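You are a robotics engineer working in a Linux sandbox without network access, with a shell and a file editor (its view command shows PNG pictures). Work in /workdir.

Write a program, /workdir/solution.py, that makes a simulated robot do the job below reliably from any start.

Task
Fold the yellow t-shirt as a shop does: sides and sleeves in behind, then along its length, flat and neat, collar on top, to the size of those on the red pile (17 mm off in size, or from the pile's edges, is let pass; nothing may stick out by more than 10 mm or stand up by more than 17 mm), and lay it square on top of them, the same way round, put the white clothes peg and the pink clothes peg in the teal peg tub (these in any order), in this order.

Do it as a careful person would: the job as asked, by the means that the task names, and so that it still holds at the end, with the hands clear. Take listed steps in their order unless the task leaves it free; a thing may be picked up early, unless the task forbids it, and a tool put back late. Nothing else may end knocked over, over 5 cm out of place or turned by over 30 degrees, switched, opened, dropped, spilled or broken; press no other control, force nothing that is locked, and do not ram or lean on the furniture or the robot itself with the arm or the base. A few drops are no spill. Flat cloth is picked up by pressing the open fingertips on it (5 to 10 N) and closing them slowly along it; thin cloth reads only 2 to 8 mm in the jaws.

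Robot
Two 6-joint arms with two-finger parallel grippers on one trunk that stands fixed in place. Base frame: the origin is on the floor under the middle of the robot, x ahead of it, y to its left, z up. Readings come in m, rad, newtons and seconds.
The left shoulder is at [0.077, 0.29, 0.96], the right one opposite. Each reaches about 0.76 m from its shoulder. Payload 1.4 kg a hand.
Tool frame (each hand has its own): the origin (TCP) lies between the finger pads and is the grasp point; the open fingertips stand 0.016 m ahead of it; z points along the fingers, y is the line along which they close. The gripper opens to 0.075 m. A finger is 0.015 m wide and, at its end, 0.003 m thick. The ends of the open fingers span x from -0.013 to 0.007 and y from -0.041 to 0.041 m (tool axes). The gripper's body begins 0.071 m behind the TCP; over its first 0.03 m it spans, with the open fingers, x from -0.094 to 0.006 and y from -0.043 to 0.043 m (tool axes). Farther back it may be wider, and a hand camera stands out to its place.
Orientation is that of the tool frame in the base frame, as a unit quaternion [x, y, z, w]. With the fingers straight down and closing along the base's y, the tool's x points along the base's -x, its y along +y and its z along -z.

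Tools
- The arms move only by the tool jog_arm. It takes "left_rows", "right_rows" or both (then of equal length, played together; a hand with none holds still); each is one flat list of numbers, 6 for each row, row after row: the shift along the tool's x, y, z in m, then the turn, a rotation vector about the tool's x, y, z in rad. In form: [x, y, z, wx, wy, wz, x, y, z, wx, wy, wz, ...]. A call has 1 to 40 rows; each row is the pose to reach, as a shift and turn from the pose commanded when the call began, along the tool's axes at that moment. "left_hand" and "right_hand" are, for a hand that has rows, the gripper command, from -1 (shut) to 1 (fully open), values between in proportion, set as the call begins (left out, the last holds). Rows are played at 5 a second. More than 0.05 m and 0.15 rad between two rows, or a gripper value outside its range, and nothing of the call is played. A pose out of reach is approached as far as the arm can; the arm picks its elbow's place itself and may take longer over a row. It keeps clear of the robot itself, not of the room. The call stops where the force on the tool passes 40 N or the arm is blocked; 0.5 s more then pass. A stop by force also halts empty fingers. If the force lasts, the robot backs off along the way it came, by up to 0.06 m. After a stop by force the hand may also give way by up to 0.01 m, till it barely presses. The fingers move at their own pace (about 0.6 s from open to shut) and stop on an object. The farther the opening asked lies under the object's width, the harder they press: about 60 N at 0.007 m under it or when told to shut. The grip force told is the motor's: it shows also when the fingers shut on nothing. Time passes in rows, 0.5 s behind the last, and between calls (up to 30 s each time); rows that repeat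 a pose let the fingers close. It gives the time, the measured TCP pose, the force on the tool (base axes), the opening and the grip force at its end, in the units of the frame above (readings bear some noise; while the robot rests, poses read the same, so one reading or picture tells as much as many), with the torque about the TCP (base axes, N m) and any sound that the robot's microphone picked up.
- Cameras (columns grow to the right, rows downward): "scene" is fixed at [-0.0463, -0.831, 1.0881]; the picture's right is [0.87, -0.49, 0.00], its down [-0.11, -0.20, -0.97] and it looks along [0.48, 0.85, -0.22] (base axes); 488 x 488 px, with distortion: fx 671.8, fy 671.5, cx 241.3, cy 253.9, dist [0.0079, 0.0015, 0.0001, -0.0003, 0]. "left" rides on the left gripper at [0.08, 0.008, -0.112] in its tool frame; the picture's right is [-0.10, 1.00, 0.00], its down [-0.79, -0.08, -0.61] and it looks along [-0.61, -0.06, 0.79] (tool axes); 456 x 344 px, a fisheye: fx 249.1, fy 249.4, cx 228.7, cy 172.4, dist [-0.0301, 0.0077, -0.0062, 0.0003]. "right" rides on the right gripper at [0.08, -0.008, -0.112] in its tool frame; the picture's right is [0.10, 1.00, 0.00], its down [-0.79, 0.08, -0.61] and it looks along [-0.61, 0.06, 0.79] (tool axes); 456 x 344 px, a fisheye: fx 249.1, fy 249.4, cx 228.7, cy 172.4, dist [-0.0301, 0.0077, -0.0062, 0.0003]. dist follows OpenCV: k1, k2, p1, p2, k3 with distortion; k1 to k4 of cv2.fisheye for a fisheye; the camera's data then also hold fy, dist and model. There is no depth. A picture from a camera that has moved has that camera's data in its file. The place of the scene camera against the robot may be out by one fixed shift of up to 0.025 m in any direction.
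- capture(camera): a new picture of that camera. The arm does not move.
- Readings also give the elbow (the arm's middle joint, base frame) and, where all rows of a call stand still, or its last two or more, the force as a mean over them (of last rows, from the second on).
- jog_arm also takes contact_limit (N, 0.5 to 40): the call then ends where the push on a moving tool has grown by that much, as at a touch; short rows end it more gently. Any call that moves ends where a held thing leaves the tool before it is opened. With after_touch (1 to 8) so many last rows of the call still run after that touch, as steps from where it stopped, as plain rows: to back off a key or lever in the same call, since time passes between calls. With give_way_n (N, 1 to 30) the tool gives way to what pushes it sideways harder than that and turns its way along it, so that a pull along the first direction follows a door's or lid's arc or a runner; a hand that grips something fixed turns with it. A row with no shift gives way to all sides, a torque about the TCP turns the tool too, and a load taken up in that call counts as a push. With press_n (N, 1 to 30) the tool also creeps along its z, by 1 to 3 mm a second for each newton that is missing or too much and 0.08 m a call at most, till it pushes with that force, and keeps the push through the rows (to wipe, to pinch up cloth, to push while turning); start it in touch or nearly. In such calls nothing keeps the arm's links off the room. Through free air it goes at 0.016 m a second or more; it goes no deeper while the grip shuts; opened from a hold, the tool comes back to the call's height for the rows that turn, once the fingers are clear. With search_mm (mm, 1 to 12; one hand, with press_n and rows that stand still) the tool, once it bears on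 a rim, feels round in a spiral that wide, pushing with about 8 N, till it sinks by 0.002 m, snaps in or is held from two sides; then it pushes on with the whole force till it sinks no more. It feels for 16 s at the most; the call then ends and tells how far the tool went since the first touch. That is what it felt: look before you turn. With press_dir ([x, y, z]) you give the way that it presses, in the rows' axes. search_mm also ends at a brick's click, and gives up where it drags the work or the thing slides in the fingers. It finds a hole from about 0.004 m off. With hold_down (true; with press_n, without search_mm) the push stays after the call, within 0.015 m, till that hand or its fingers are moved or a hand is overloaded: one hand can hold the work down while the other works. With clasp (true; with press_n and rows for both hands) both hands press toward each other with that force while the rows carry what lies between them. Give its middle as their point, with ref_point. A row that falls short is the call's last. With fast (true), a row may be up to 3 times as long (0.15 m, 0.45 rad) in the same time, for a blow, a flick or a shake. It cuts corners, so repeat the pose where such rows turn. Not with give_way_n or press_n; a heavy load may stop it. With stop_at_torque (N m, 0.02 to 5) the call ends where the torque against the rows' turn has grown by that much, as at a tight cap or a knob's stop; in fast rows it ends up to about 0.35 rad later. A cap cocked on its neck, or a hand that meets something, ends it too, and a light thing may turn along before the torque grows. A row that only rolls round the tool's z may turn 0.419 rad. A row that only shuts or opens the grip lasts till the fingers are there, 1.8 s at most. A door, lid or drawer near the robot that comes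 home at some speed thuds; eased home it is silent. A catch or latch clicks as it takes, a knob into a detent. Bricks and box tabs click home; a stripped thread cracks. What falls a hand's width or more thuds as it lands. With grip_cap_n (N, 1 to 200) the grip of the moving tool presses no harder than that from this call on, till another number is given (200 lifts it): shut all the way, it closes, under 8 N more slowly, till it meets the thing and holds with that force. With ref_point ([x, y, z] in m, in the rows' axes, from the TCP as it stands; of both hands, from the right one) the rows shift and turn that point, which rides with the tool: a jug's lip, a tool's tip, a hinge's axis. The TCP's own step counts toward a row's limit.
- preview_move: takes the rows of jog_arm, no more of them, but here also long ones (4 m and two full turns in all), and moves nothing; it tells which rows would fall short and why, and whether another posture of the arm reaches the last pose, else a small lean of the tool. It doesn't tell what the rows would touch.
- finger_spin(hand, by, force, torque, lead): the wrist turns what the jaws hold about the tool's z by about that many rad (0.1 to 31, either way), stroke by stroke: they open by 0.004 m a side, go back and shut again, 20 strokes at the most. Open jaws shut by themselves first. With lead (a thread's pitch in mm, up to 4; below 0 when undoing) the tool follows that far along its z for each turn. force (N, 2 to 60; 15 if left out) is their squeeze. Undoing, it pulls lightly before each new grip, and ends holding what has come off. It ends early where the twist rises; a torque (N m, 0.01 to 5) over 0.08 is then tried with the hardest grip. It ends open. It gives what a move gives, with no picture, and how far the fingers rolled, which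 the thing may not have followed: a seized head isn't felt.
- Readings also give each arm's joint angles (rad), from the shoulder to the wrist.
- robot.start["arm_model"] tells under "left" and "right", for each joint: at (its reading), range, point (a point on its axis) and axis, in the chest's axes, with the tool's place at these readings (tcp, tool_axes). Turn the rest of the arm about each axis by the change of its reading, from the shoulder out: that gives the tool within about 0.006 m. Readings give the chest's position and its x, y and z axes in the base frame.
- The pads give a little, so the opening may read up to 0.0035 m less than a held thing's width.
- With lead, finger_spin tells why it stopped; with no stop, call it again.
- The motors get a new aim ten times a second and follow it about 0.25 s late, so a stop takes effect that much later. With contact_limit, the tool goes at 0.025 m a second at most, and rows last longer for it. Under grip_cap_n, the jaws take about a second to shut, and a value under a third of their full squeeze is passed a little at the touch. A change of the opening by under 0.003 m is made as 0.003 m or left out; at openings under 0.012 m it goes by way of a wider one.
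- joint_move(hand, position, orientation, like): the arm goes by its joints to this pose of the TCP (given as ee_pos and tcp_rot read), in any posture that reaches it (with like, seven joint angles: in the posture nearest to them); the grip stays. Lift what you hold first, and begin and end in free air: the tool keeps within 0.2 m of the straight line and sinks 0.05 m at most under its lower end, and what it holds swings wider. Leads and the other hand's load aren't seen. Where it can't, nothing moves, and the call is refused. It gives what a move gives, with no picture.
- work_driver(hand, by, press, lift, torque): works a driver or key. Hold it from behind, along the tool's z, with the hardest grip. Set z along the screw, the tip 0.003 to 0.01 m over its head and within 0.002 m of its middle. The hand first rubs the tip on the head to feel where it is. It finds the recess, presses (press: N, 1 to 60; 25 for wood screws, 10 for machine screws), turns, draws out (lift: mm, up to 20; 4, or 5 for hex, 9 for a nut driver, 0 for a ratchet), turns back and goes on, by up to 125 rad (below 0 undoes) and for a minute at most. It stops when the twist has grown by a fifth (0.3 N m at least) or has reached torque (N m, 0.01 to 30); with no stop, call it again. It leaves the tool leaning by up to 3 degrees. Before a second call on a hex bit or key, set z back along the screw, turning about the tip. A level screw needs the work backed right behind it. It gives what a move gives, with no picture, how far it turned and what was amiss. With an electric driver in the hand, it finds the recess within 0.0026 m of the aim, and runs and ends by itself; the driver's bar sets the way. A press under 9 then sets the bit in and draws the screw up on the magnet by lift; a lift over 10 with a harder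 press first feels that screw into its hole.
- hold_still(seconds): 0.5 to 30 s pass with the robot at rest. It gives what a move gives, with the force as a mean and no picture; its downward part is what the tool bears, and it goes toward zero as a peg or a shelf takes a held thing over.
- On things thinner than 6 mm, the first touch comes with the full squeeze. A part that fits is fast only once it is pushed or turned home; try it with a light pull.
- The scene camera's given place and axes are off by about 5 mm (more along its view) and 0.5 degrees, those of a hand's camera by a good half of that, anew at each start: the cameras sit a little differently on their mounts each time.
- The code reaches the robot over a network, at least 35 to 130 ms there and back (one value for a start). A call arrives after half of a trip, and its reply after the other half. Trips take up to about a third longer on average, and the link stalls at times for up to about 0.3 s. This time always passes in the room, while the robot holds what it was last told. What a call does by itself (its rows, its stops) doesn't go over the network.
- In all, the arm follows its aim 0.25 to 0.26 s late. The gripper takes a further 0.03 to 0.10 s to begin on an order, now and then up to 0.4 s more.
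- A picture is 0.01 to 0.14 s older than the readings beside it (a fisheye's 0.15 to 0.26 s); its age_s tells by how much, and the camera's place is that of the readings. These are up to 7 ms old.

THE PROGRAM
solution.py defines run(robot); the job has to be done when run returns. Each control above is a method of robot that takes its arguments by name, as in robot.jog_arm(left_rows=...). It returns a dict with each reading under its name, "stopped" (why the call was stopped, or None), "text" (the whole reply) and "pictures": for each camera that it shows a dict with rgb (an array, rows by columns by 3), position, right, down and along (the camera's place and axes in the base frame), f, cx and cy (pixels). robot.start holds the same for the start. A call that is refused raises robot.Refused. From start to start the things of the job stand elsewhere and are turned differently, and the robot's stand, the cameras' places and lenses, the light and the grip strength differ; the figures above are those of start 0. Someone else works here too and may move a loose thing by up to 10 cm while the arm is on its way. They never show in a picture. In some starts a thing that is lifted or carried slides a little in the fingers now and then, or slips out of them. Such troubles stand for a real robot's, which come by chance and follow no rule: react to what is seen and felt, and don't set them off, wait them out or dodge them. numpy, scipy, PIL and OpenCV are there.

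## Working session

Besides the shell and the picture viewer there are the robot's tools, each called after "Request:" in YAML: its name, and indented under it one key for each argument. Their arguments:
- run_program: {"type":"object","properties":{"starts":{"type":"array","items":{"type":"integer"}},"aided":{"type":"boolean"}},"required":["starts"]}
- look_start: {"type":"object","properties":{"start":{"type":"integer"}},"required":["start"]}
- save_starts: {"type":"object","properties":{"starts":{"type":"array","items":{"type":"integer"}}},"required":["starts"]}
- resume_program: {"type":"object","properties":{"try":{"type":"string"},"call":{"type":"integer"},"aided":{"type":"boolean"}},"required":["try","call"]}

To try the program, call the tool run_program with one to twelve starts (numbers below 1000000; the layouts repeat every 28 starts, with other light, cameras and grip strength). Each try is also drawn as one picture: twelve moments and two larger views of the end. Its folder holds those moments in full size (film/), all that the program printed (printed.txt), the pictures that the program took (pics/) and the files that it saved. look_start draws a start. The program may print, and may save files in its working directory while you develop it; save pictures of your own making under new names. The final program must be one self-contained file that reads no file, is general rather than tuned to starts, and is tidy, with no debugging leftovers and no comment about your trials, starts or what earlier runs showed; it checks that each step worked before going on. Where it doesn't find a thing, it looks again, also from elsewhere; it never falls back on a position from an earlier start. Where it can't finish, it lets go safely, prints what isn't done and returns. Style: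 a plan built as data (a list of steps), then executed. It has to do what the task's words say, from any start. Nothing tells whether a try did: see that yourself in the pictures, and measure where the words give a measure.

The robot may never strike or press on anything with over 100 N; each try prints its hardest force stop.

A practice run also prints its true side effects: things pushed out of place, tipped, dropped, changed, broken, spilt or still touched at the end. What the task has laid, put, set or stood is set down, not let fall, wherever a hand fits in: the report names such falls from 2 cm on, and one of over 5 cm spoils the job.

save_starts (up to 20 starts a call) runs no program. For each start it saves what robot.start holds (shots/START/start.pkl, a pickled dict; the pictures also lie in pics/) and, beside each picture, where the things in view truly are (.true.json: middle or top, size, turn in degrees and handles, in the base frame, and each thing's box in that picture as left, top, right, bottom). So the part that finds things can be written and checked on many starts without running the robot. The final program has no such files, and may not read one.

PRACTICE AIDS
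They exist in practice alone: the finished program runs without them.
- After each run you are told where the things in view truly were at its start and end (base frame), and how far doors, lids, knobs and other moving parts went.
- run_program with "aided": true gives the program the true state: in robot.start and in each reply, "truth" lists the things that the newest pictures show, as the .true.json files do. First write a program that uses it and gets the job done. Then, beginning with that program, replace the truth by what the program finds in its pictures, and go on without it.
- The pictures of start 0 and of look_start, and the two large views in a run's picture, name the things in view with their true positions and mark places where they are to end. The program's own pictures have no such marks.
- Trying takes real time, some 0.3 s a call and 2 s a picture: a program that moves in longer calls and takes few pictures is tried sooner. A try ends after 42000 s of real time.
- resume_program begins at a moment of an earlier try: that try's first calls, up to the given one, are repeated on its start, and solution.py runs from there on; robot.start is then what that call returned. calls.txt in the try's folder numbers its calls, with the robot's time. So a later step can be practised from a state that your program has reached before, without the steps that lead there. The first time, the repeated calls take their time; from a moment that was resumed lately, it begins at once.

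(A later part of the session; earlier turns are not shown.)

```bash
cd /workdir && cat src/f_shapes.py src/g_scene.py src/h_hands.py src/i_sight.py
```

```text
# ---------------------------------------------------------------- outlines and patterns

class Line:
    """Evenly spaced points along a line, with the normals to its right."""

    def __init__(self, corners, step=0.004):
        corners = np.asarray(corners, float)
        along = np.r_[0, np.cumsum(norm(np.diff(corners, axis=0)))]
        marks = np.linspace(0, along[-1], max(int(along[-1] / step), 1) + 1)
        knots = np.array([np.interp(marks, along, column) for column in corners.T]).T
        self.points, self.normals = (knots[1:] + knots[:-1]) / 2, unit(np.diff(knots, axis=0))[:, ::-1] * [1, -1]

    def __add__(self, other):
        joined = copy.copy(self)
        joined.points, joined.normals = np.r_[self.points, other.points], np.r_[self.normals, other.normals]
        return joined

    def widened(self, by):
        return self.points + by * self.normals


class Frame:
    """Where a pattern lies on the table, or many such places at once."""

    def __init__(self, origin, turn):
        self.origin, self.turn = np.asarray(origin, float), turn
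        self.across, self.up = self.axes = np.array([heading(turn).T, heading(turn + np.pi / 2).T])

    def __call__(self, *local):
        local = np.squeeze(local)
        return self.origin + local[..., :1] * self.across + local[..., 1:] * self.up

    def __getitem__(self, index):
        return Frame(self.origin[index], self.turn[index])

    def local(self, places):
        return (places - self.origin) @ self.axes.T


class Outline:
    """The rim of the largest patch of a mask."""

    def __init__(self, mask, grid):
        contours = cv2.findContours(mask.astype(np.uint8), cv2.RETR_EXTERNAL, cv2.CHAIN_APPROX_NONE)[0]
        contour = max(contours, key=cv2.contourArea)
        self.grid, self.area = grid, cv2.contourArea(contour) * grid.cell**2
        self.mask = cv2.drawContours(np.zeros(mask.shape, np.uint8), [contour], 0, 1, -1)
        rim = ndimage.gaussian_filter1d(grid.places(contour[:, 0]), 0.002 / grid.cell, axis=0, mode="wrap")
        line = Line(np.r_[rim, rim[:1]], 0.002)
        self.normals = unit(ndimage.gaussian_filter1d(line.normals, 1.5, axis=0, mode="wrap"))
        self.points = line.points + self.normals * grid.cell / 2
        self.centre = centroid(self.points)
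        self.tree = cKDTree(np.c_[self.points, 0.008 * self.normals])

    def misses(self, pattern, frame):
        """For each point of the placed pattern, how far off the rim is in place and direction, and its index."""
        return self.tree.query(np.c_[frame(pattern.points), 0.008 * pattern.normals @ frame.axes])

    def agreement(self, pattern, frame, tolerance=0.005):
        return np.exp(-0.5 * (self.misses(pattern, frame)[0] / tolerance)**2).mean()

    def refine(self, pattern, frame, reach=0.015):
        for scale in np.geomspace(reach, 0.004, 8):
            misses, nearest = self.misses(pattern, frame)
            points, normals = frame(pattern.points), pattern.normals @ frame.axes
            pivot = points.mean(0)
            rows = np.c_[normals, (left_of((points - pivot).T).T * normals).sum(1)]
            weighted = rows.T / (1 + (misses / scale)**2)**2
            step = np.linalg.solve(weighted @ rows + np.diag([0.3, 0.3, 0.003]),
                                   weighted @ ((self.points[nearest] - points) * normals).sum(1))
            frame = Frame(pivot + step[:2] + rot_z(step[2])[:2, :2] @ (frame.origin - pivot), frame.turn + step[2])
        return frame

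    def find(self, pattern, count=8):
        """The frames in which the pattern fits best, best first."""
        points, normals, peaks = self.points[::2], self.normals[::2], []
        pivot = pattern.points.mean(0)
        for turn in np.arange(0, 2 * np.pi, 0.1):
            frame = Frame((0, 0), turn)
            i, j = np.nonzero(normals @ (pattern.normals @ frame.axes).T > 0.95)
            votes, xs, ys = np.histogram2d(*(points[i] - frame(pattern.points - pivot)[j] - self.centre).T,
                                           np.arange(-0.4, 0.4, 0.008))
            votes = cv2.GaussianBlur(votes, (0, 0), 1)
            x, y = np.unravel_index(votes.argmax(), votes.shape)
            peaks.append((votes.max(), Frame(self.centre + [xs[x] + 0.004, ys[y] + 0.004] - frame(pivot), turn)))
        frames = [self.refine(pattern, frame) for _, frame in sorted(peaks, key=lambda peak: -peak[0])[:count]]
        return sorted(frames, key=lambda frame: -self.agreement(pattern, frame))


def mirrored(corners):
    return [(-x, y) for x, y in corners[::-1]]


def both_sides(corners):
    return {1: Line(corners), -1: Line(mirrored(corners))}


# The flat shirt: x runs across it and y up from the middle of its hem.
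HALF_BODY, ARMPIT, NECK_PEAK = 0.159, 0.258, (0.051, 0.437)
SHOULDER_END, CUFF = (0.137, 0.394), [(0.195, 0.240), (0.240, 0.311)]
HALF_COLLAR = [(0.075, 0.421), (0.060, 0.427), NECK_PEAK, (0.036, 0.429), (0.02, 0.425), (0.0, 0.423)]
COLLAR = Line(HALF_COLLAR + mirrored(HALF_COLLAR))
SLOPES = both_sides([SHOULDER_END, HALF_COLLAR[0]])
SLEEVES = both_sides([(HALF_BODY, ARMPIT), *CUFF, (0.21, 0.343), (0.173, 0.373), SHOULDER_END])
SIDES = both_sides([(HALF_BODY, 0.0), (HALF_BODY, ARMPIT - 0.02)])
HEMS = both_sides([(0.0, 0.0), (HALF_BODY, 0.0)])
YOKE = COLLAR + SLOPES[1] + SLOPES[-1]
BODY = YOKE + SIDES[1] + SIDES[-1] + HEMS[1] + HEMS[-1]


class Packet:
    """The rectangle that a folded shirt fills, from its outline and roughly its turn."""

    def __init__(self, outline, turn):
        for _ in range(4):
            askew = wrap(angle_of(outline.normals.T) - turn, np.pi / 2)
            straight = (abs(askew) < 0.25) & (Frame(outline.centre, turn).local(outline.points)[:, 1] < 0.07)
            turn += askew[straight].sum() / (straight.sum() + 1)
        frame = Frame(outline.centre, turn)
        x, y = frame.local(outline.points).T
        left, right = (np.median(x[(abs(y) < 0.06) & (side * x > 0)]) for side in (-1, 1))
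        fold, top = np.median(y[(abs(x) < 0.05) & (y < 0)]), (y[x < 0].max() + y[x > 0].max()) / 2
        self.frame = Frame(frame((left + right) / 2, (fold + top) / 2), turn)
        self.size = np.array([right - left, top - fold])


# ---------------------------------------------------------------- the things on the table

PEGS = ("white peg", "pink peg")
SIZES = {"white peg": (0.07, 0.021, 0.016), "pink peg": (0.07, 0.021, 0.016), "tub": (0.11, 0.075, 0.04)}
FOLDED, PILE_HEIGHT = np.array([0.189, 0.229]), 0.042


def long_axis(outline):
    m = cv2.moments(np.float32(outline) * 1000)
    return np.arctan2(2 * m["mu11"], m["mu20"] - m["mu02"]) / 2


def shared_outline(views, grid, height, colour):
    """The outline, at this height, of what has the colour in every view that sees it."""
    mask, seen = True, False
    for view in views:
        image, quality = rectify(view, grid, height)
        mask, seen = mask & (colour(Colours(image)) | (quality <= 0)), seen | (quality > 0)
    mask = ndimage.binary_opening(mask & seen, iterations=2)
    if mask.sum() * grid.cell**2 < 0.002:
        raise Trouble("a thing is not where it was seen before")
    return Outline(mask, grid)


class Scene:
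    """Where the things lie, and where the table is free."""

    def __init__(self, rig):
        self.rig, self.survey = rig, Survey(rig)
        self.things = {}
        self.pile = self.shirt = None
        self.shirt_views = []

    def explore(self):
        self.survey.run()
        self.map_table()
        self.find_pile()
        for name in SIZES:
            self.locate(name)

    def map_table(self):
        """Finds the shirt, and beyond it where the table's other things begin."""
        grid = Grid((0.45, 0.25), 0.75, 0.01)
        places = grid.all_places()[self.survey.margin(grid.all_places()) > 0.03]
        counts = np.zeros((len(places), 3))
        for view in self.survey.views:
            colours = Colours(view.image())
            masks = np.dstack([view.clear(), colours.table, colours.shirt]) & view.clear()[..., None]
            at = np.clip(view.pixels(on_plane(places, 0.0)), 0, [455, 343]).astype(int)
            counts += masks[at[:, 1], at[:, 0]]
        seen, bare, yellow = counts.T
        shirt = (yellow > 0.5 * seen) & (yellow > 3)
        if not shirt.any():
            raise Trouble("the yellow shirt is not in sight")
        table = Frame(np.median(places[shirt], axis=0), self.survey.table[0])
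        self.shirt = disc(table.origin, 0.17)
        along = table.local(places)[:, 1]
        taken = np.sort(np.r_[along[(bare < 0.3 * seen) & (along > 0.3) & (places[:, 0] > 0.22)], [0.7] * 9])
        self.things["others"] = Block(table(0.0, taken[8] + 0.49), table.turn, (1.0, 0.5), TABLE + 0.3)
        for arm, columns in self.rig.outlooks.items():
            clear = (self.things["others"].gap(bodies(arm.base, columns[0])[3]) - BALLS).min(1) > 0.02
            self.rig.outlooks[arm] = [column[clear] for column in columns]

    def find_pile(self):
        place = self.survey.places["pile"]
        for arm in self.rig.by_distance(place):
            views = self.rig.look_round(arm, disc(place, 0.17), 3)
            outline = shared_outline(views, Grid(place, 0.2, 0.001), 0.025, lambda colours: colours.things["pile"])
            collar = outline.find(COLLAR)[0]
            if outline.agreement(COLLAR, collar, 0.003) > 0.75:
                self.pile = Frame(Packet(outline, collar.turn).frame.origin, collar.turn)
                self.things["pile"] = Block(self.pile.origin, collar.turn, FOLDED / 2, TABLE + PILE_HEIGHT)
                return
        raise Trouble("the collar of the red pile is not to be seen")

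    def sightings(self, name, place):
        for radius in (0.07, 0.3):
            for arm in self.rig.by_distance(place):
                for view in self.rig.look_round(arm, disc(place, radius), 3):
                    outline = find_landmarks(view, Colours(view.image()), 0.6).get(name)
                    if outline is not None and self.on_table(centroid(outline)):
                        yield outline

    def locate(self, name):
        """Looks for a peg or the tub, first where it last was, till it is seen from close by."""
        for _ in range(4):
            last = self.survey.places[name]
            outline = next(self.sightings(name, last), None)
            if outline is None:
                break
            place = self.survey.places[name] = centroid(outline)
            if norm(place - last) < 0.03:
                size = np.array(SIZES[name])
                self.things[name] = Block(place, long_axis(outline), size[:2] / 2, TABLE + size[2])
                return self.things[name]
        raise Trouble(f"the {name} is not to be seen")

    def on_table(self, places):
        return (self.survey.margin(places) > -0.02) & (self.things["others"].gap(places) > -0.02)

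    def level(self, places):
        """The height of what lies under all of these places, or None at the pile's edge."""
        gaps = self.things["pile"].gap(np.array(places))
        return 0.0 if gaps.min() > 0.012 else PILE_HEIGHT if gaps.max() < -0.012 else None

    def blocks(self, *but):
        return [block for name, block in self.things.items() if name not in but]

    def room(self, places, *but):
        """How far these places are from the table's edges, the robot and the things."""
        return np.min([self.survey.margin(places)] + [block.gap(places) for block in self.blocks(*but) + TRUNK[:1]], 0)

    def spots(self, step, turns):
        """Frames all over the table."""
        places = Grid((0.45, 0.1), 0.65, step).all_places().reshape(-1, 2)
        places = places[self.on_table(places)]
        return Frame(np.repeat(places, len(turns), 0), np.tile(turns, len(places)))


# ---------------------------------------------------------------- taking hold and letting go

HOLDS_CLOTH = 0.0008
PINCH = Grasp(0.036, 7.0, HOLDS_CLOTH, scoop=0.018)


def worry(margin, scale=0.02):
    """A cost that is 1 with no margin left and fades as the margin grows."""
    return np.logaddexp(0, -margin / scale)**2 / np.log(2)**2


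def station(place, height, closing, twist, lean=0.0, tilt=0.8):
    return (*place, height, closing, twist, lean, tilt)


def ways_through(stations, step):
    """Ways through stations (x, y, height, closing, twist, lean, tilt); all hands pass their n-th station together."""
    stations = {arm: np.array(rows, float) for arm, rows in stations.items()}
    lengths = np.max([norm(np.diff(rows * [1, 1, 1, 0.06, 0, 0.08, 0], axis=0)) for rows in stations.values()], 0)
    along = np.r_[0, np.cumsum((lengths + 1e-6) / step)]
    marks = np.linspace(0, along[-1], int(np.ceil(along[-1])) + 1)
    ways = {}
    for arm, rows in stations.items():
        x, y, height, closing, twist, lean, tilt = (np.interp(marks, along, column) for column in rows.T)
        ways[arm] = Way(np.c_[x, y, TABLE + height], closing, twist, lean, tilt)
    return ways


class Hands:
    """Pinches, carries and lets go."""

    def __init__(self, rig, scene):
        self.rig, self.scene = rig, scene

    def plan(self, options, grasp=PINCH, but=None):
        """The course for the first of these sets of ways that the arms can follow, or None."""
        for ways in options:
            course = Course(ways, self.scene.blocks(but), grasp)
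            if course.sound and self.rig.allows(course.tracks):
                return course
        return None

    def take(self, course):
        """Sets the open fingertips down, presses and shuts them; True if each hand then holds enough."""
        rig, arms, grasp = self.rig, course.arms, course.grasp
        self.scene.shirt_views = []
        slide = np.linspace(TOUCH_ROW, OPEN_ROW, 1 + round(grasp.slide / 0.008))
        descent = np.r_[TRANSIT_ROWS + 1:OPEN_ROW, TOUCH_ROW, slide]
        pushes = grasp.force * np.r_[np.zeros(len(HOVER_HEIGHTS)), 0.4, np.ones(len(slide))]
        press = 0.0 if grasp.slide else grasp.force
        if (rig.play(course.part(np.r_[:TRANSIT_ROWS + 1]), dict.fromkeys(arms, grasp.opening))
                and rig.play(course.part(descent), push=pushes)
                and rig.play(course.part([OPEN_ROW + 0.5]), dict.fromkeys(arms, grasp.opening / 2), press)
                and rig.play(course.part([HOLD_ROW] * 2), dict.fromkeys(arms, 0.0), press)
                and min(arm.width for arm in arms) >= grasp.least):
            for arm in arms:
                arm.holding = True
            return True
        self.let_go(arms, grasp.opening, grasp.slide)
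        return False

    def advance(self, course, row):
        """Plays the course forward or backward to this row; False if the robot broke off."""
        rows = np.linspace(course.row, row, abs(row - course.row) + 1).round().astype(int)
        arrived = len(rows) == 1 or self.rig.play(course.part(rows[1:]))
        off = sum(norm(track - arm.read) for arm, track in course.part(rows).items())
        course.row = row if arrived else rows[off.argmin()]
        return arrived

    def follow(self, course, row=-1):
        """Goes on along the course as long as all hands hold; True if they still do at this row."""
        for _ in range(3):
            arrived = self.advance(course, row % course.length)
            if min(arm.width for arm in course.arms) < HOLDS_CLOTH:
                break
            if arrived:
                return True
        return False

    def set_down(self, course, row, opening):
        """Takes whatever is still held to a row at which the course is low, and lets go there."""
        any(self.advance(course, row % course.length) for _ in range(3))
        self.let_go(course.arms, opening, course.grasp.slide)

    def go(self, ways, jaws=None):
        return self.rig.play(Course(ways, self.scene.blocks(*PEGS)).tracks, jaws)

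    def let_go(self, arms, opening, slide=0.0):
        """Opens the fingers and draws them out, first level by `slide`, then along themselves and up."""
        ways = {}
        for arm in arms:
            arm.holding, (p, tool) = False, arm.aimed_pose()
            level = p - np.outer(np.r_[0, 0, 0.015:slide:0.015], unit(tool[:, 2] * [1, 1, 0]))
            away = level[-1] - np.outer([0.006, 0.02, 0.04, 0.05], tool[:, 2]) * (0.2 if slide else 1.0)
            ways[arm] = Way.like(np.r_[level, away + np.outer([0, 0.002, 0.015, 0.06], UP)], tool)
        self.go(ways, dict.fromkeys(arms, opening))
        for arm in arms:
            if not arm.in_step:
                self.rig.recover(arm)


# ---------------------------------------------------------------- seeing the shirt

FLANKS = {side: SLOPES[side] + SLEEVES[side] + SIDES[side] for side in (1, -1)}
CORNERS = {side: SIDES[side] + HEMS[side] for side in (1, -1)}
OPEN_HALF = COLLAR + FLANKS[-1] + HEMS[-1]
WHOLE_SHIRT = BODY + SLEEVES[1] + SLEEVES[-1]


class Grip:
    """Where the inner finger stands on the cloth, the direction in which the outer one closes, and its leeway."""

    def __init__(self, place, closing, twist):
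        self.place, self.closing, self.twist = place, closing, twist


class Sight:
    """The shirt from above: its outline, and where the print on its chest shows."""

    def __init__(self, outline, colours):
        self.outline = outline
        inside = ndimage.binary_erosion(outline.mask, iterations=4)
        self.print = outline.grid.all_places()[ndimage.binary_opening(colours.print & inside)]

    def face_up(self, frame):
        return (norm(self.print - frame(0.0, 0.283)) < 0.08).sum() * self.outline.grid.cell**2 > 3e-4

    def pose(self):
        """The frame in which the flat shirt explains most of the outline."""
        patterns = (BODY, *FLANKS.values(), CORNERS[1] + CORNERS[-1])
        frames = [frame for pattern in patterns for frame in self.outline.find(pattern, 5)]
        return max(frames, key=lambda frame: self.shows(WHOLE_SHIRT, frame))

    def shows(self, pattern, frame):
        return self.outline.agreement(pattern, frame, 0.008)

    def edge_grip(self, index, twist, depth=0.026):
        """A grip across the rim at one of its points."""
        points = self.outline.points
        along = points[(index + 7) % len(points)] - points[index - 7]
        inward = left_of(unit(along))
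        return Grip(points[index] + depth * inward, angle_of(inward), twist)

    def grip_near(self, place, twist):
        return self.edge_grip(norm(self.outline.points - place).argmin(), twist)

    def grip_far_from(self, place):
        return self.edge_grip(norm(self.outline.points - place).argmax(), 0.7, 0.03)


class Eyes:
    """Looks for the shirt where it is expected, and farther afield till all of it is seen; views serve till a grasp."""

    def __init__(self, rig, scene):
        self.rig, self.scene = rig, scene

    def look(self, height=0.005):
        centre, views = self.scene.shirt.mean(0), self.scene.shirt_views
        places = np.vstack([centre + (self.scene.shirt[k::1 + k] - centre) * share
                            for k, share in enumerate((1.0, 0.75, 0.5, 0.25))])
        for turn in range(5):
            size = norm(places - places.mean(0)).max()
            if turn or not views:
                views += self.rig.look_at(self.rig.by_distance(places.mean(0))[0], places, 1 + min(int(size / 0.11), 3))
            grid = Grid(centre, 0.45, 0.0015)
            image, seen = top_view(views, grid, height)
            colours, everywhere = Colours(image), grid.all_places()
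            on_table = self.scene.on_table(everywhere)
            mask = ndimage.binary_opening(colours.shirt & seen & on_table, iterations=2)
            if mask.sum() * grid.cell**2 < 0.004:
                places = everywhere[on_table][::2001]
                continue
            outline = Outline(mask, grid)
            whole = np.r_[outline.points, everywhere[::10, ::10][outline.mask[::10, ::10] > 0]]
            cut = whole[~grid.sample(ndimage.binary_erosion(seen, iterations=5), whole)]
            if not len(cut):
                self.scene.shirt = (outline.points + 0.03 * outline.normals)[::10]
                return Sight(outline, colours)
            places, centre = disc(cut[len(cut) // 2], 0.1), outline.centre
        raise Trouble("the yellow shirt is not to be seen")
```

```bash
cd /workdir && cat src/j_spread.py src/k_fold.py src/l_stack.py src/y_plan.py
```

```text
# ---------------------------------------------------------------- spreading the shirt

ALONG, OVERRUN, MOST_LAYS = np.pi / 2, 0.035, 24


class Lay:
    """A way to hang the shirt up and draw it out over the table, along the x of a frame.

    In that frame, `held` tells what each hand holds and `cloth` what the shirt covers in the end. The steps that follow
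    need `pinches` (hand, place, closing, twist), `reaches` (hand, place) and `room` (places).
    """

    def __init__(self, held, cloth, pinches, reaches=(), room=()):
        self.hands = {side: np.subtract(place, (OVERRUN, 0.0)) for side, place in held.items()}
        self.pinches, self.reaches, self.room = pinches, reaches, [*room, np.subtract(min(cloth), (0.08, 0.0))]
        self.rim = Line(cloth + cloth[:1], 0.045)
        self.cloth = np.r_[cloth, self.rim.points, [np.mean(cloth, 0)]]
        self.depth = np.mean([place[0] for place in held.values()]) - min(cloth)[0]
        self.travel = np.array([self.depth + 0.05, 0.0])

    def frames(self, scene, arms):
        """The best places on the table for it, best first."""
        spots = scene.spots(0.0125, np.arange(0, 2 * np.pi, 0.08))
        cost = np.zeros(len(spots.turn))
        for place in self.cloth:
            cost = np.maximum(cost, worry(scene.room(spots(place)) - 0.025, 0.008))
            spots, cost = spots[cost < 12], cost[cost < 12]
        cost += sum(worry(scene.room(spots(place))) for place in self.room)
        cost += sum(worry(arms[side].spare_reach(spots(place), 0.03) - 0.03) for side, place in self.reaches)
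        for side, end in self.hands.items():
            cost += worry(arms[side].spare_reach(spots(end), 0.0) - 0.03, 0.01)
            cost += worry(arms[side].spare_reach(spots(end - self.travel), self.depth) - 0.02)
            for place in (spots(end), spots(end - self.travel)):
                cost += worry(TRUNK[0].gap(place) - 0.07) + worry(scene.things["others"].gap(place) - 0.06)
        for side, place, closing, twist in self.pinches:
            cost += worry(arms[side].spare_pinch(spots(place), spots.turn + closing, twist) - 0.01, 0.012)
        if len(self.hands) == 2:
            gap = spots(self.hands["left"]) - spots(self.hands["right"])
            cost += worry(gap[:, 1] - 0.1)
        for _ in range(5 if len(cost) else 0):
            frame = spots[cost.argmin()]
            cost[(norm(spots.origin - frame.origin) < 0.03) & (abs(wrap(spots.turn - frame.turn)) < 0.13)] = np.inf
            yield frame

    def ways(self, grips, frame, level):
        taken = np.array([grip.place for grip in grips.values()])
        ends = np.array([frame(self.hands[arm.side]) for arm in grips])
        starts = ends - self.travel @ frame.axes
        for i, arm in enumerate(grips):
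            starts += arm.within_reach(starts[i], self.depth + 0.03) - starts[i]
        turn = wrap(angle_of(ends[0] - ends[-1]) - angle_of(taken[0] - taken[-1]))
        twist, stations = 0.4 if len(grips) == 2 else 9.0, {}
        for (arm, grip), start, end in zip(grips.items(), starts, ends):
            offsets = grip.place - taken.mean(0), rot_z(-turn)[:2, :2] @ (start - starts.mean(0))
            rows = [station(grip.place, level + height, grip.closing, grip.twist) for height in (-0.003, 0.05)]
            for share, height in ((0.25, 0.65 * self.depth), (0.6, self.depth + 0.03), (1.0, self.depth + 0.03)):
                place = (1 - share) * taken.mean(0) + share * starts.mean(0)
                place += rot_z(share * turn)[:2, :2] @ ((1 - share) * offsets[0] + share * offsets[1])
                rows.append(station(place, height, grip.closing + share * turn, twist))
            stations[arm] = rows + [station(place, height, grip.closing + turn, twist) for place, height in
                                    ((start, self.depth - 0.03), (end - 0.12 * frame.across, 0.06),
                                     (end - 0.04 * frame.across, 0.028), (end, 0.012))]
        return ways_through(stations, np.array([25, 48, 48, 48, 30, 40, 22, 11]) / 1000)


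def one_hand_lay(side):
    cloth = [(0.0, 0.0), (-0.15, 0.04), (-0.3, 0.08), (-0.45, 0.08), (-0.51, 0.0), (-0.45, -0.08), (-0.3, -0.08),
             (-0.15, -0.04)]
    return Lay({side: (0.02, 0.0)}, cloth,
               [("right", (-0.02, 0.0), 0.0, 1.0)] + [("left", (-0.47, y), 0.0, 0.7) for y in (-0.06, 0.06)])


def diagonal_lay(span):
    cloth = [(0.0, 0.0), (-0.13, 0.02), (-0.22, 0.07), (-0.28, 0.15), (-0.3, 0.25), (-0.295, 0.38), (0.0, span)]
    return Lay({"right": (0.02, 0.0), "left": (0.02, span)}, cloth,
               [("right", (-0.28, 0.23), 0.0, 0.7), ("right", (-0.14, 0.03), 1.0, 0.7), ("left", (0.0, span), 0.0, 2.0)])


def side_lay(shoulder, hem, edge, *needs):
    cloth = [(edge, 0.4), (0.05, 0.437), (-0.125, 0.437), (-0.24, 0.311), (-0.159, 0.0), (edge, 0.0)]
    return Lay({"right": shoulder, "left": hem}, cloth, *needs)


FOLD_LINE, HEM_FLAP = 0.108, 0.032
BEFORE_FOLDING = [("right", (-FOLD_LINE, 0.39), ALONG, 0.4), ("left", (HEM_FLAP - HALF_BODY, 0.02), ALONG, 0.4)]
FOLDING_LAY = side_lay((0.112, 0.383), (0.092, 0.022), 0.095,
                       [("left", (-0.226, 0.313), 0.6, 0.5), ("left", (-0.147, 0.014), 0.0, 0.9),
                        ("right", (0.08, 0.4), 0.9, 0.4)], [("right", (0.08, 0.14))], [(-0.17, 0.47), (0.11, 0.42)])


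class Spreader:
    """Hangs the shirt up and lays it out, again and again, till it lies flat and face up."""

    def __init__(self, rig, scene, hands, eyes):
        self.rig, self.scene, self.hands, self.eyes = rig, scene, hands, eyes
        self.laid = self.last = None

    def hang(self, grips, lay):
        """Does one lay; False if the arms cannot reach."""
        level = self.scene.level([grip.place - out * heading(grip.closing) for grip in grips.values()
                                  for out in (0.0, PINCH.opening)])
        if level is None or min(arm.spare_pinch(grip.place, 0.0, 2.0) for arm, grip in grips.items()) < -0.05:
            return False
        for frame in lay.frames(self.scene, {arm.side: arm for arm in self.rig.arms}):
            course = self.hands.plan([lay.ways(grips, frame, level)])
            if course:
                if self.hands.take(course):
                    self.laid = frame if self.hands.follow(course) else None
                    self.hands.set_down(course, -1, 0.03)
                    self.scene.shirt = frame(lay.rim.widened(0.04))
                return True
        return False

    def moves(self, sight, frame):
        """What could be done after the last lay, the most promising first: its name, the grips and the lay."""
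        left, right = self.rig.arms
        sides = [side for side in ((1, -1) if sight.face_up(frame) else (-1, 1)) if sight.outline.area > 0.078
                 and max(sight.shows(FLANKS[side], frame), sight.shows(CORNERS[side], frame)) > 0.55]
        for (x, y), side in itertools.product(((0.13, 0.398), (0.09, 0.415), (0.055, 0.43)), sides):
            shoulder = (x, y) if sight.shows(SLOPES[side], frame) > 0.3 else (x + 0.09, y - 0.04)
            grips = {right: sight.grip_near(frame(side * shoulder[0], shoulder[1]), 0.4),
                     left: sight.grip_near(frame(side * 0.19, -0.04), 0.8)}
            span = max(np.hypot(HALF_BODY - x, y) - 0.03, norm(grips[right].place - grips[left].place))
            yield "side", grips, side_lay((0.125, span + 0.01), (0.149, 0.01), 0.15, BEFORE_FOLDING)
        for side in sides:
            yield "end", {left: sight.grip_near(frame(side * CUFF[1][0], CUFF[1][1]), 0.7)}, one_hand_lay("left")
        far = sight.grip_far_from(self.laid.origin if self.laid else sight.outline.centre)
        ends = sorted([far, sight.grip_far_from(far.place)], key=lambda grip: grip.place[1])
        span = norm(ends[0].place - ends[1].place)
        if self.last == "end" and span > 0.37:
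            yield "ends", {right: ends[0], left: ends[1]}, diagonal_lay(span + 0.02)
        for arm in self.rig.arms:
            for grip in (far, sight.grip_near(arm.base[:2] + (0.35, 0.0), 1.0)):
                yield "end", {arm: grip}, one_hand_lay(arm.side)
        for arm, share in itertools.product(self.rig.by_distance(sight.outline.centre), (0.0, 0.5)):
            near = sight.grip_near(arm.base[:2], 9.0)
            near.place += (1 - share) * (sight.outline.centre - near.place)
            yield "middle", {arm: near}, one_hand_lay(arm.side)

    def spread(self):
        for _ in range(MOST_LAYS):
            sight = self.eyes.look()
            frame = sight.pose()
            if self.last == "side" and sight.face_up(frame) and sight.shows(OPEN_HALF, frame) > 0.7:
                return
            self.last = next((name for name, grips, lay in self.moves(sight, frame) if self.hang(grips, lay)), None)
            if self.last is None:
                raise Trouble("the shirt is out of reach")
        raise Trouble("the shirt could not be spread out")


# ---------------------------------------------------------------- folding

STRIP_WIDTH, HEM_WIDTH, PINCH_DEPTH, LOOP = 0.186, 0.176, 0.027, 0.027
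CORNER_PINCH = Grasp(0.046, 7.0, 0.0018, scoop=0.023)
STRIP_AREA = list(itertools.product(np.linspace(-0.14, 0.13, 6), np.linspace(-0.03, 0.47, 10)))


class Strip:
    """The shirt with its sides `folded` in: its frame, at the middle of the hem, and its width along its length."""

    def __init__(self, outline, frame, folded):
        for _ in range(2):
            x, y = frame.local(outline.points).T
            facing = (outline.normals @ frame.axes.T)[:, 0] * (abs(y - 0.2) < 0.18)
            slant, middle = np.mean([np.polyfit(y[side * facing > 0.7], x[side * facing > 0.7] - side * STRIP_WIDTH / 2, 1)
                                     for side in folded], 0)
            frame = Frame(frame(middle, np.median(y[(abs(x - middle) < 0.07) & (y < 0.2)])), frame.turn - slant)
        self.frame, self.points = frame, frame.local(outline.points)
        x, y = self.points.T
        self.length = y.max()
        self.sides = np.array([[pick(x[abs(y - share * self.length) < 0.015]) for pick in (min, max)]
                               for share in np.linspace(0.08, 0.85, 6)])
        self.widths = np.diff(self.sides)[:, 0]
        self.collar = frame.local(outline.find(COLLAR)[0](HALF_COLLAR[-1]))

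    def farthest(self, *outward):
        return self.points[(self.points @ outward).argmax()]


class Folder:
    """Folds the spread shirt."""

    def __init__(self, rig, scene, hands, eyes, spreader):
        self.rig, self.scene, self.hands, self.eyes, self.spreader = rig, scene, hands, eyes, spreader
        self.frame = self.packet = None

    def move(self, options, grasp=PINCH):
        """Pinches the cloth, takes it along the first of the ways that can be followed, and lets go."""
        course = self.hands.plan(options, grasp)
        if course is None:
            raise Trouble("the shirt is out of reach")
        if not self.hands.take(course):
            raise Miss("the fingers did not get hold of the shirt")
        held = self.hands.follow(course)
        self.hands.set_down(course, -1, 0.015 + grasp.least)
        if not held:
            raise Trouble("the shirt slipped out of the fingers")
        return course

    def strip(self, *folded):
        strip = Strip(self.eyes.look(0.008).outline, self.frame, folded)
        self.frame = strip.frame
        return strip

    def fold_first_side(self):
        """Hangs the shirt by the line of the fold and lays it face down, the side on top."""
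        sight = self.eyes.look()
        outline, grips = sight.outline, {}
        for arm, pattern, x in zip(self.rig.arms, (CORNERS[-1], COLLAR + SLOPES[-1]), (HEM_FLAP - HALF_BODY, -FOLD_LINE)):
            frame = outline.refine(pattern, outline.find(OPEN_HALF)[0], 0.02)
            points = frame.local(outline.points)
            edge = (arm.sign * points[abs(points[:, 0] - x) < 0.003, 1]).min()
            grips[arm] = Grip(frame(x, arm.sign * (edge + PINCH_DEPTH)), frame.turn + arm.sign * ALONG, 0.3)
        if not self.spreader.hang(grips, FOLDING_LAY):
            self.spreader.last = None
        sight = self.eyes.look()
        self.frame = sight.outline.find(OPEN_HALF)[0]
        if sight.shows(OPEN_HALF, self.frame) < 0.65 or sight.face_up(self.frame):
            raise Trouble("the shirt does not lie flat and face down")
        strip = self.strip(1)
        if max(abs(strip.collar[0]), abs(strip.sides[:3] - (-0.152, 0.093)).max()) > 0.022:
            raise Trouble("the first side is not folded neatly")

    def turn_in(self, held, width, closing, rise, shift):
        """Turns the held point over the second fold, on a low arc."""
        frame, goal = self.frame, np.array([STRIP_WIDTH - 2 * width - LOOP - held[0], held[1] + shift])
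        arc = ((0, -0.003, 0.8), (0.03, 0.015, 0.8), (0.3, rise, 0.6), (0.7, rise, 0.3), (1, 0.005 + 0.3 * rise, 0.15))
        stations = [station(frame(held + (goal - held) * share), height, frame.turn + closing * (1 - 2 * share), 0.3,
                            -share, tilt) for share, height, tilt in arc]
        self.move(ways_through({arm: stations}, 0.02) for arm in self.rig.arms)

    def fold_second_side(self):
        self.turn_in(self.strip(1).farthest(-1.0, -1.0) + (0.024, 0.012), HEM_WIDTH, 0.0, 0.035, 0.0)

    def fold_second_sleeve(self):
        self.turn_in(self.strip(1).farthest(-1.0, 0.1) + (0.027, 0.0), STRIP_WIDTH, 0.6, 0.07, 0.012)
        self.scene.shirt = self.frame(STRIP_AREA)
        if abs(self.strip(-1, 1).widths - STRIP_WIDTH).max() > 0.04:
            raise Trouble("the second side is not folded neatly")

    @staticmethod
    def collar_ways(strip, near, far, tow):
        frame, stations = strip.frame, {}
        for arm, side, edge in zip((far, near), (-1, 1), strip.sides[-1]):
            x = edge - side * 0.023
            top = strip.points[abs(strip.points[:, 0] - x) < 0.004, 1].max() - PINCH_DEPTH
            arc = ((top, -0.003, 1, 0, 0.8), (top + 0.015, 0.02, 1, 0, 0.8), (top + tow - 0.01, 0.07, 1, 0, 0.8),
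                   (top + tow - 0.04, 0.09, 0.6, 0, 0.8), (tow + 0.255, 0.09, -0.4, -0.3, 0.8),
                   (tow + 0.09, 0.075, -1, -0.7, 0.5), (tow + 0.4 - top, 0.022, -1, -1.0, 0.25))
            stations[arm] = [station(frame(x, y), height, frame.turn - ALONG - 0.7 * side * askew, 0.25, lean, tilt)
                             for y, height, askew, lean, tilt in arc]
        return ways_through(stations, np.array([20, 22, 20, 25, 25, 18]) / 1000)

    def fold_length(self):
        """Draws the strip straight by its shoulders and turns them over onto the hem."""
        strip, frame = self.strip(-1, 1), self.frame
        options = (self.collar_ways(strip, near, near.partner, tow) for near in self.rig.arms[::-1]
                   for tow in np.arange(0.11, 0.3, 0.03) if near.spare_reach(frame(0.08, tow), 0.03) > 0.02)
        course = self.move(options, CORNER_PINCH)
        shoulders = np.mean([way.places[-1, :2] for way in course.ways], 0)
        self.measure(Frame(shoulders + 0.07 * frame.up, frame.turn + np.pi), 0.0)

    def measure(self, expected, height):
        self.scene.shirt = disc(expected.origin, 0.19)
        self.packet = Packet(self.eyes.look(height + 0.015).outline, expected.turn)
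        if abs(self.packet.size - FOLDED).max() > 0.04:
            raise Trouble("the folded shirt is not of the pile's size")


# ---------------------------------------------------------------- onto the pile

WEDGE = Grasp(0.072, 1.5, 0.004, slide=0.105)
WEDGE_HEIGHT, WEDGE_LEAN, WEDGE_TURN, WEDGE_INSET = 0.037, 1.35, ALONG + 0.15, np.array([-0.03, 0.08])
LEAD_TURN, LEAD_SHIFT = -0.3, np.array([0.02, 0.0])


class Stacker:
    """Draws the folded shirt over the table and up onto the pile."""

    def __init__(self, rig, scene, hands, eyes, folder):
        self.rig, self.scene, self.hands, self.eyes, self.folder = rig, scene, hands, eyes, folder

    def climb(self, arm):
        """The way of a hand that holds the right corner of the fold between level fingers."""
        packet, pile = self.folder.packet, self.scene.pile
        hold, first = packet.size / 2 * [1, -1] + WEDGE_INSET, packet.frame.turn + WEDGE_TURN
        turn = wrap(pile.turn - packet.frame.turn) + LEAD_TURN
        stops = [(packet.frame(hold + (0.07, -0.02)), WEDGE_HEIGHT, 0.05)]
        stops += [(pile(hold + LEAD_SHIFT + (-short, 0.22 * short)), PILE_HEIGHT + height, share)
                  for short, height, share in ((0.29, -0.005, 0.85), (0.23, 0.05, 1), (0.18, 0.045, 1), (0.12, 0.022, 1))]
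        stops = [(packet.frame(hold), WEDGE_HEIGHT, 0),
                 *((arm.within_reach(place, height), height, share) for place, height, share in stops),
                 (pile(hold + LEAD_SHIFT), PILE_HEIGHT + 0.016, 1)]
        return ways_through({arm: [station(place, height, first + share * turn, 0.1, WEDGE_LEAN, 0.1)
                                   for place, height, share in stops]}, 0.015)

    def stack(self):
        self.scene.find_pile()
        self.folder.measure(self.folder.packet.frame, 0.0)
        self.folder.move((self.climb(arm) for arm in self.rig.arms[::-1]), WEDGE)
        self.folder.measure(self.scene.pile, PILE_HEIGHT)


# ---------------------------------------------------------------- the plan

MOST_FRESH_STARTS, MOST_MISSES = 8, 2


class Step:
    """One step of the plan. If it fails and `again` names an earlier step, the plan goes on from there."""

    def __init__(self, name, action, *arguments, again=None):
        self.name, self.action, self.arguments, self.again = name, action, arguments, again


def make_plan(rig):
    scene = Scene(rig)
    hands, eyes = Hands(rig, scene), Eyes(rig, scene)
    pegs = Pegs(rig, scene, hands)
    spreader = Spreader(rig, scene, hands, eyes)
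    folder = Folder(rig, scene, hands, eyes, spreader)
    stacker = Stacker(rig, scene, hands, eyes, folder)
    spread = "spread the shirt"
    return [Step("find the things", scene.explore),
            *(Step(f"move the {peg} aside", pegs.clear_away, peg) for peg in PEGS),
            Step(spread, spreader.spread),
            Step("fold in the first side", folder.fold_first_side, again=spread),
            Step("fold in the second side", folder.fold_second_side, again=spread),
            Step("fold in the second sleeve", folder.fold_second_sleeve, again=spread),
            Step("fold it along its length", folder.fold_length, again=spread),
            Step("lay it on the pile", stacker.stack, again=spread),
            *(Step(f"put the {peg} in the tub", pegs.put_in_tub, peg) for peg in PEGS)]


def execute(plan):
    """Does the steps in their order; gives those that are not done."""
    names, index, fresh_starts, misses = [step.name for step in plan], 0, 0, 0
    while index < len(plan):
        step = plan[index]
        try:
            step.action(*step.arguments)
            index, misses = index + 1, 0
        except Trouble as trouble:
            print(f"{step.name}: {trouble}")
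            if isinstance(trouble, Miss) and misses < MOST_MISSES:
                misses += 1
            elif step.again and fresh_starts < MOST_FRESH_STARTS:
                index, fresh_starts, misses = names.index(step.again), fresh_starts + 1, 0
            else:
                break
    return names[index:]


def run(robot):
    rig = Rig(robot)
    left_undone = execute(make_plan(rig))
    for arm in rig.arms:
        rig.rest(arm)
    print("Not done: " + ", ".join(left_undone) if left_undone else "Done.")
```

```bash
cd /workdir && cat src/m_pegs.py; for f in dev/build.sh dev/b.sh dev/v.sh dev/st.sh dev/spyon.py dev/spyshirt.py dev/hooks.py dev/res.py; do echo "#### $f"; cat $f; done
```

```text
# ---------------------------------------------------------------- the pegs

PEG_GRASP = Grasp(0.045, 0.0, 0.006)


class Pegs:
    """Moves the clothes pegs out of the shirt's way, and later into their tub."""

    def __init__(self, rig, scene, hands):
        self.rig, self.scene, self.hands = rig, scene, hands

    @staticmethod
    def ways(arm, peg, place, turn, height):
        closing = peg.turn + np.pi / 2
        swing = arm.bearing(place) - arm.bearing(peg.centre)
        final = closing + swing + wrap(turn - peg.turn - swing, np.pi)
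        stops = ((peg.centre, 0.0, closing, 0.06), (peg.centre, 0.08, closing, 0.3), (place, 0.08, final, 0.15),
                 (place, height, final, 0.1))
        return ways_through({arm: [station(*stop, tilt=0.4) for stop in stops]}, np.array([0.02, 0.035, 0.013]))

    def shift(self, name, options, may_lower=lambda view: True):
        """Takes the peg along the first of the ways that can be followed; True if it was set down at its end."""
        hands = self.hands
        course = hands.plan(options, PEG_GRASP, name)
        if course is None:
            raise Trouble(f"the {name} is out of reach")
        if not hands.take(course):
            return False
        arm, places = course.arms[0], course.ways[0].places
        overhead = np.flatnonzero(norm(places[:, :2] - places[-1, :2]) < 0.001)[0]
        arrived = hands.follow(course, overhead) and may_lower(self.rig.snap(arm)) and hands.follow(course)
        if not arrived and arm.width > HOLDS_CLOTH:
            hands.advance(course, HOLD_ROW)
        self.scene.survey.places[name] = arm.pose()[0][:2]
        hands.let_go([arm], max(arm.width, 0.014) + 0.012)
        return arrived

    def intrusion(self, places):
        """How far these places lie within the part of the table that the shirt needs."""
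        along = left_of(heading(self.scene.survey.table[0]))
        return (places - self.scene.pile.origin) @ along

    def parking(self, name, peg):
        """Ways to free spots beside the pile or the tub."""
        scene = self.scene
        spots = scene.spots(0.01, np.arange(0, np.pi, 0.2))
        spots = spots[(self.intrusion(spots.origin) < 0.2) & (scene.survey.margin(spots.origin) > 0.03)]
        rim = ((-0.04, 0), (0.04, 0), (0, -0.035), (0, 0.035), (0, 0), *itertools.product((-0.03, 0.03), (-0.015, 0.015)))
        room = np.min([scene.room(spots(x, y), name) for x, y in rim], 0)
        cost = worry(-self.intrusion(spots.origin), 0.04) + worry(room - 0.012, 0.008)
        for arm in self.rig.by_distance(scene.things["tub"].centre):
            reach = arm.spare_pinch(spots.origin, spots.turn + np.pi / 2, 0.0)
            costs = np.where((room > 0.004) & (reach > 0), cost + worry(reach - 0.02, 0.01), np.inf)
            for _ in range(4):
                if np.isfinite(costs).any():
                    spot = spots[costs.argmin()]
                    costs[(norm(spots.origin - spot.origin) < 0.03) & (abs(spots.turn - spot.turn) < 0.7)] = np.inf
                    yield self.ways(arm, peg, spot.origin, spot.turn, 0.002)

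    def clear_away(self, name):
        """Lays the peg down where the shirt will not sweep over it."""
        moved = False
        for _ in range(5):
            peg = self.scene.locate(name)
            if self.intrusion(peg.centre) < (0.1 if moved else 0.0):
                return
            moved = self.shift(name, self.parking(name, peg))
        raise Trouble(f"the {name} could not be moved aside")

    def contents(self, tub):
        """Where in the tub the pegs that it holds are seen."""
        grid = Grid(tub.centre, 0.07, 0.001)
        view = next(self.rig.look_round(self.rig.by_distance(tub.centre)[0], disc(tub.centre, 0.07), 1))
        colours, places = Colours(rectify(view, grid, 0.015)[0]), grid.all_places()
        found = {name: places[colours.in_tub[name] & (tub.gap(places) < -0.004)] for name in PEGS}
        return {name: seen.mean(0) for name, seen in found.items() if len(seen) > 150}

    def into_tub(self, peg, tub, contents):
        """Ways into the emptier half of the tub, the deepest first."""
        inside = Frame(tub.centre, tub.turn)
        half = inside(0.0, -np.copysign(0.01, sum(inside.local(place)[1] for place in contents.values())))
        for height in (0.01, 0.02, 0.035, 0.05):
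            for arm in self.rig.by_distance(tub.centre):
                nearer = inside(np.clip(inside.local(arm.base[:2]), [-0.012, -0.008], [0.012, 0.008]))
                for place in (half, nearer):
                    yield self.ways(arm, peg, place, tub.turn, height)

    def tub_is_below(self, view):
        tub = self.scene.things["tub"]
        around = on_plane(disc(tub.centre, 0.06), 0.03)
        at = np.clip(view.pixels(around[tub.gap(around[:, :2]) < 0]), 0, [455, 343]).astype(int)[:, ::-1]
        seen = clear_pixels(view.arm.side, False)[tuple(at.T)]
        return seen.sum() < 8 or Colours(view.image()).table[tuple(at[seen].T)].mean() < 0.3

    def put_in_tub(self, name):
        for _ in range(6):
            tub = self.scene.locate("tub")
            contents = self.contents(tub)
            if name in contents:
                del self.scene.things[name]
                return
            self.shift(name, self.into_tub(self.scene.locate(name), tub, contents), self.tub_is_below)
        raise Trouble(f"the {name} could not be put into the tub")


#### dev/build.sh
#!/bin/bash
# usage: build.sh extra files ; smoke-tests up to the first robot call
cd /workdir; cat src/[a-y]_*.py dev/hooks.py "$@" > solution.py; mkdir -p /tmp/sm_start0; cd /tmp/sm_start0
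python3 - <<'P'
import runpy,pickle
class R:
    start=pickle.load(open('/workdir/shots/0/start.pkl','rb')); Refused=KeyError
    def __getattr__(s,n): print('smoke ok',n); raise SystemExit
runpy.run_path('/workdir/solution.py')['run'](R())
print(open('log.txt').read()[-900:])
P
#### dev/b.sh
cd /workdir; bash dev/build.sh dev/spyon.py dev/spyshirt.py dev/res.py "$@"
#### dev/v.sh
# v.sh 'globs within last run' cols size [log lines]
cd /workdir; R=$(ls runs | sort -V | tail -n1); grep -v '!!' runs/$R/log.txt | tail -n ${4:-8} | cut -c1-400; grep '!!' runs/$R/log.txt | head -n1 | cut -c1-230; set -f; G=""; for g in $1; do G="$G $R/$g"; done; python3 dev/sheet.py "$G" $2 $3
#### dev/st.sh
#!/bin/bash
# one line per start of a run
cd /workdir; date; for r in $(ls -d runs/$1_* | sort -V); do echo "${r#*start}: $(grep -oP '\] look \d+ \K\S+' $r/log.txt | tr '\n' ' ')| $(grep -E 'PRINT|CRASH|Error' $r/log.txt | grep -v 'Not done' | cut -d' ' -f3- | cut -c1-90 | tr '\n' ';') stops $(grep -c '!!' $r/log.txt) $(tail -n1 $r/log.txt | cut -d' ' -f1)"; done
#### dev/spyon.py
SPY = None
def L(*a): SPY.log(*a)
def watch(cls, name, tell):
    old = getattr(cls, name)
    def new(self, *a, **k):
        r = old(self, *a, **k); tell(self, r, *a, **k); return r
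    setattr(cls, name, new)
def pack(V): return [(v.arm.side, v.rgb, v.position, v.axes, v.shut, v.q, v.way) for v in V]
def mm(arms): return [round(a.width * 1000, 1) for a in arms]
watch(Course, '__init__', lambda s, r, *a: (s.grasp or not s.sound) and L('  course', ''.join(a.side[0] for a in s.arms), s.length, round(s.cost), round(s.fault, 1)))
watch(Hands, 'take', lambda s, r, c, *a: L('  pinch', r, mm(c.arms), [((a.pose()[0] - w.places[HOLD_ROW]) * 1000).round().tolist() for a, w in zip(c.arms, c.ways)]))
watch(Hands, 'follow', lambda s, r, c, *a: L('  follow', r, mm(c.arms), [((a.pose()[0] - w.places[-1]) * 1000).round().tolist() for a, w in zip(c.arms, c.ways)]))
_lg = Hands.let_go
def let_go(s, arms, *o): L('  open from', mm(arms)); _lg(s, arms, *o)
Hands.let_go = let_go
watch(Rig, 'recover', lambda s, r, a: L('  RECOVER', a.side))
watch(Scene, 'locate', lambda s, r, n: L('  at', n, r.centre, round(r.turn, 2)))
def keep_scene(sc):
    sv = sc.survey; pickle.dump(dict(errors=[a.error for a in sc.rig.arms], table=sv.table, places=sv.places, heap=sc.shirt.mean(0), pile=(sc.pile.origin, sc.pile.turn), things={k: vars(b) for k, b in sc.things.items()}), open('/workdir/dev/scene/%d.pkl' % START, 'wb'))
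def load_scene(sc, n):
    D = pickle.load(open('/workdir/dev/scene/%d.pkl' % n, 'rb')); sc.rig.left.error, sc.rig.right.error = D['errors']; sc.survey.table, sc.survey.places, sc.shirt = D['table'], D['places'], disc(D['heap'], .17)
    sc.pile = Frame(*D['pile']); sc.things = {k: Block(**b) for k, b in D['things'].items()}
#### dev/spyshirt.py
STORE = []; WALL = 3000
def keys(sc):
    T = SPY.truth
    if 'yellow t-shirt' not in T: return None
    if 'folded red t-shirt' not in T: return None
    if 'shift' not in vars(SPY):
        SPY.turn = np.mean([a.error[0] for a in sc.rig.arms]); SPY.shift = sc.pile.origin - rot_z(SPY.turn)[:2, :2] @ np.array(T['folded red t-shirt']['centre'][:2])
    t = T['yellow t-shirt']; return np.array(t['own_corners'] + [t['neck'], t['centre']]) @ rot_z(SPY.turn).T + np.r_[SPY.shift, -TABLE]
_tv = top_view
def top_view(views, grid, height):
    r = _tv(views, grid, height); top_view.last = (views, grid, height, r[0]); return r
NOTE = ['']
def _look(eyes, sight, *a):
    if STORE and STORE[-1]['views'][0][1] is top_view.last[0][0].rgb: return
    if time.time() - SPY.t0 > WALL and NOTE[0] in ('end', 'ends', 'side'): raise KeyboardInterrupt
    views, g, h, img = top_view.last; K = keys(eyes.scene); img = img.copy(); o = sight.outline
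    STORE.append(dict(views=pack(views), K=K, c=o.centre, h=h, note=NOTE[0])); pickle.dump(STORE, open('looks.pkl', 'wb')); n = len(STORE)
    text = '%d/%d %s' % (START, n, NOTE[0])
    if K is not None:
        for i, k in enumerate(K[:5]):
            u = tuple(g.pixels(k).astype(int)); cv2.circle(img, u, 2, (255, 0, 0), -1); cv2.putText(img, 'hHsSn'[i], u, 0, .6, (255, 0, 0), 1)
        text += ' h%.0f' % (1000 * (SPY.truth['yellow t-shirt']['top_z'] - TABLE))
    mid = g.pixels((o.points.min(0) + o.points.max(0)) / 2); half = 190 if np.ptp(o.points, axis=0).max() > .33 else 120
    img = cv2.resize(cv2.getRectSubPix(img.clip(0, 255).astype(np.uint8), (2 * half, 2 * half), tuple(mid.tolist())), (380, 380), interpolation=cv2.INTER_CUBIC)
    cv2.putText(img, text, (5, 20), 0, .7, (255, 255, 255), 2); save('look%02d' % n, img); L('look', n, NOTE[0], round(o.area, 3), o.centre)
watch(Eyes, 'look', _look)
watch(Sight, 'pose', lambda s, f: L('  pose', f.origin, round(f.turn % 6.283, 2), 'up' * bool(s.face_up(f)), [round(s.shows(p, f), 2).item() for p in (COLLAR, FLANKS[1], FLANKS[-1], BODY)]))
_moves = Spreader.moves
def _m(s, *a):
    for m in _moves(s, *a): NOTE[0] = m[0]; L(' try', m[0], *[g.place for g in m[1].values()]); yield m
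Spreader.moves = _m
watch(Lay, 'ways', lambda s, r, g, f, *a: L('  lay', f.origin, round(float(f.turn), 2)))
watch(Strip, '__init__', lambda s, r, *a: L('  strip', (s.sides.T * 1000).round().astype(int).tolist(), s.length, 'collar', s.collar, 'hem', s.farthest(-1, -1), 'tip', s.farthest(-1, .1), s.frame.origin, s.frame.turn))
watch(Packet, '__init__', lambda s, r, *a: L('  packet', s.size, s.frame.origin, s.frame.turn))
watch(Stacker, 'stack', lambda s, r: L('  RESULT', s.folder.packet.size, s.scene.pile.local(s.folder.packet.frame.origin), wrap(s.folder.packet.frame.turn - s.scene.pile.turn)))
_run, _plan = run, make_plan
def print(*a): L('PRINT', *a)
def make_plan(rig):
    plan = _plan(rig)
    for st in plan:
        def act(*a, st=st, f=st.action):
            L('STEP', st.name); NOTE[0] = '_'.join(st.name.split()[-2:]); f(*a)
            if f.__name__ in ('explore', 'clear_away'): keep_scene(getattr(f.__self__, 'scene', f.__self__))
        st.action = act
    return plan
def run(robot):
    global SPY
    SPY = Spy(robot)
    try: _run(SPY)
    except KeyboardInterrupt: L('PRINT wall')
    except Exception: L('CRASH', traceback.format_exc()[-900:]); builtins.print('CRASH')
#### dev/hooks.py
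import os, time, pickle, builtins, traceback
START = int(os.getcwd().split('start')[-1].split('_')[0]) if 'start' in os.getcwd() else -1
class Spy:
    def __init__(s, robot):
        s.r = robot; s.start = robot.start; s.Refused = robot.Refused; s.calls = 0
        if 'arm_model' not in s.start or s.start.get('time_s', 1) > 0:
            s.start = robot.hold_still(seconds=.5); s.start['pictures'] = {c: robot.capture(camera=c)['pictures'][c] for c in ('left', 'right')}; s.calls = 3
        s.last = s.start; s.truth = {}; s.t0 = time.time(); s.f = open('log.txt', 'w'); s.see(robot.start)
    def see(s, r):
        for t in r.get('truth', [])[::-1]:
            if 'centre' in t: s.truth[t['name']] = t
    def log(s, *a):
        builtins.print('[%.0f|%.0f|c%d]' % (time.time() - s.t0, s.last['time_s'], s.calls), *[np.round(x, 4 if isinstance(x, float) else 3).tolist() if isinstance(x, (np.ndarray, float)) else x for x in a], file=s.f, flush=True)
    def __getattr__(s, n):
        def f(**k):
            r = getattr(s.r, n)(**k); s.see(r); s.calls += 1
            if 'time_s' in r:
                s.last = r
                extra = [l for l in r['text'].split('\n') if not l.startswith(('left_', 'right_', 'chest', 'time_s', 'stops so')) and 'joints allow' not in l]
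                if extra or r['stopped']: s.log('   !!', n, [e[:150] for e in extra], *[np.round(r[a + q], 2).tolist() for a in ('left', 'right') if a in (r['stopped'] or '') for q in ('_ft_force', '_joint angles')])
            elif n == 'preview_move' and 'every' not in r['text']: s.log('   ??', r['text'][:170])
            return r
        return f
def save(name, img): cv2.imwrite(name + '.png', np.clip(img[..., ::-1], 0, 255).astype(np.uint8))
#### dev/res.py
exec(open('/workdir/dev/xlib.py').read().split('def height_map')[1].split('def packet')[0].join(['def height_map','']))
SHOTS = [0]
def shot(cam='scene'):
    SHOTS[0] += 1; save('shot%02d' % SHOTS[0], np.array(SPY.capture(camera=cam)['pictures'][cam]['rgb']))
def stereo(centre, radius, base=0., arm=None):
    V = list(rig.look_round(arm or rig.by_distance(centre)[0], disc(centre, radius), 3)); g = Grid(centre, radius * 1.15, .0015)
    H, S = height_map(V, g, base, base + .06); im = cv2.applyColorMap(((H - base) / .06 * 255).clip(0, 255).astype(np.uint8), cv2.COLORMAP_TURBO)[..., ::-1]
    im = im * Colours(top_view(V, g, base + .015)[0]).shirt[..., None]; save('look%02dh' % len(STORE), cv2.resize(im, (380, 380)))
    STORE[-1]['stereo'] = pack(V); pickle.dump(STORE, open('looks.pkl', 'wb'))
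def run(robot):
    global SPY, rig, sc, hands, eyes, pegs, sp, fo, l, r
    SPY = Spy(robot); rig = Rig(SPY); sc = Scene(rig); hands, eyes = Hands(rig, sc), Eyes(rig, sc); pegs = Pegs(rig, sc, hands); sp = Spreader(rig, sc, hands, eyes); fo = Folder(rig, sc, hands, eyes, sp); l, r = rig.arms
    if os.path.exists('/workdir/dev/scene/%d.pkl' % START):
        load_scene(sc, START)
        for a in rig.arms: rig.get_in_step(a, a.rest_joints())
    else: sc.explore(); keep_scene(sc)
    try: main()
    except Exception: L('CRASH', *[x.strip() for x in traceback.format_exc().split('\n') if '~~' not in x and '^^' not in x][-6:])
```

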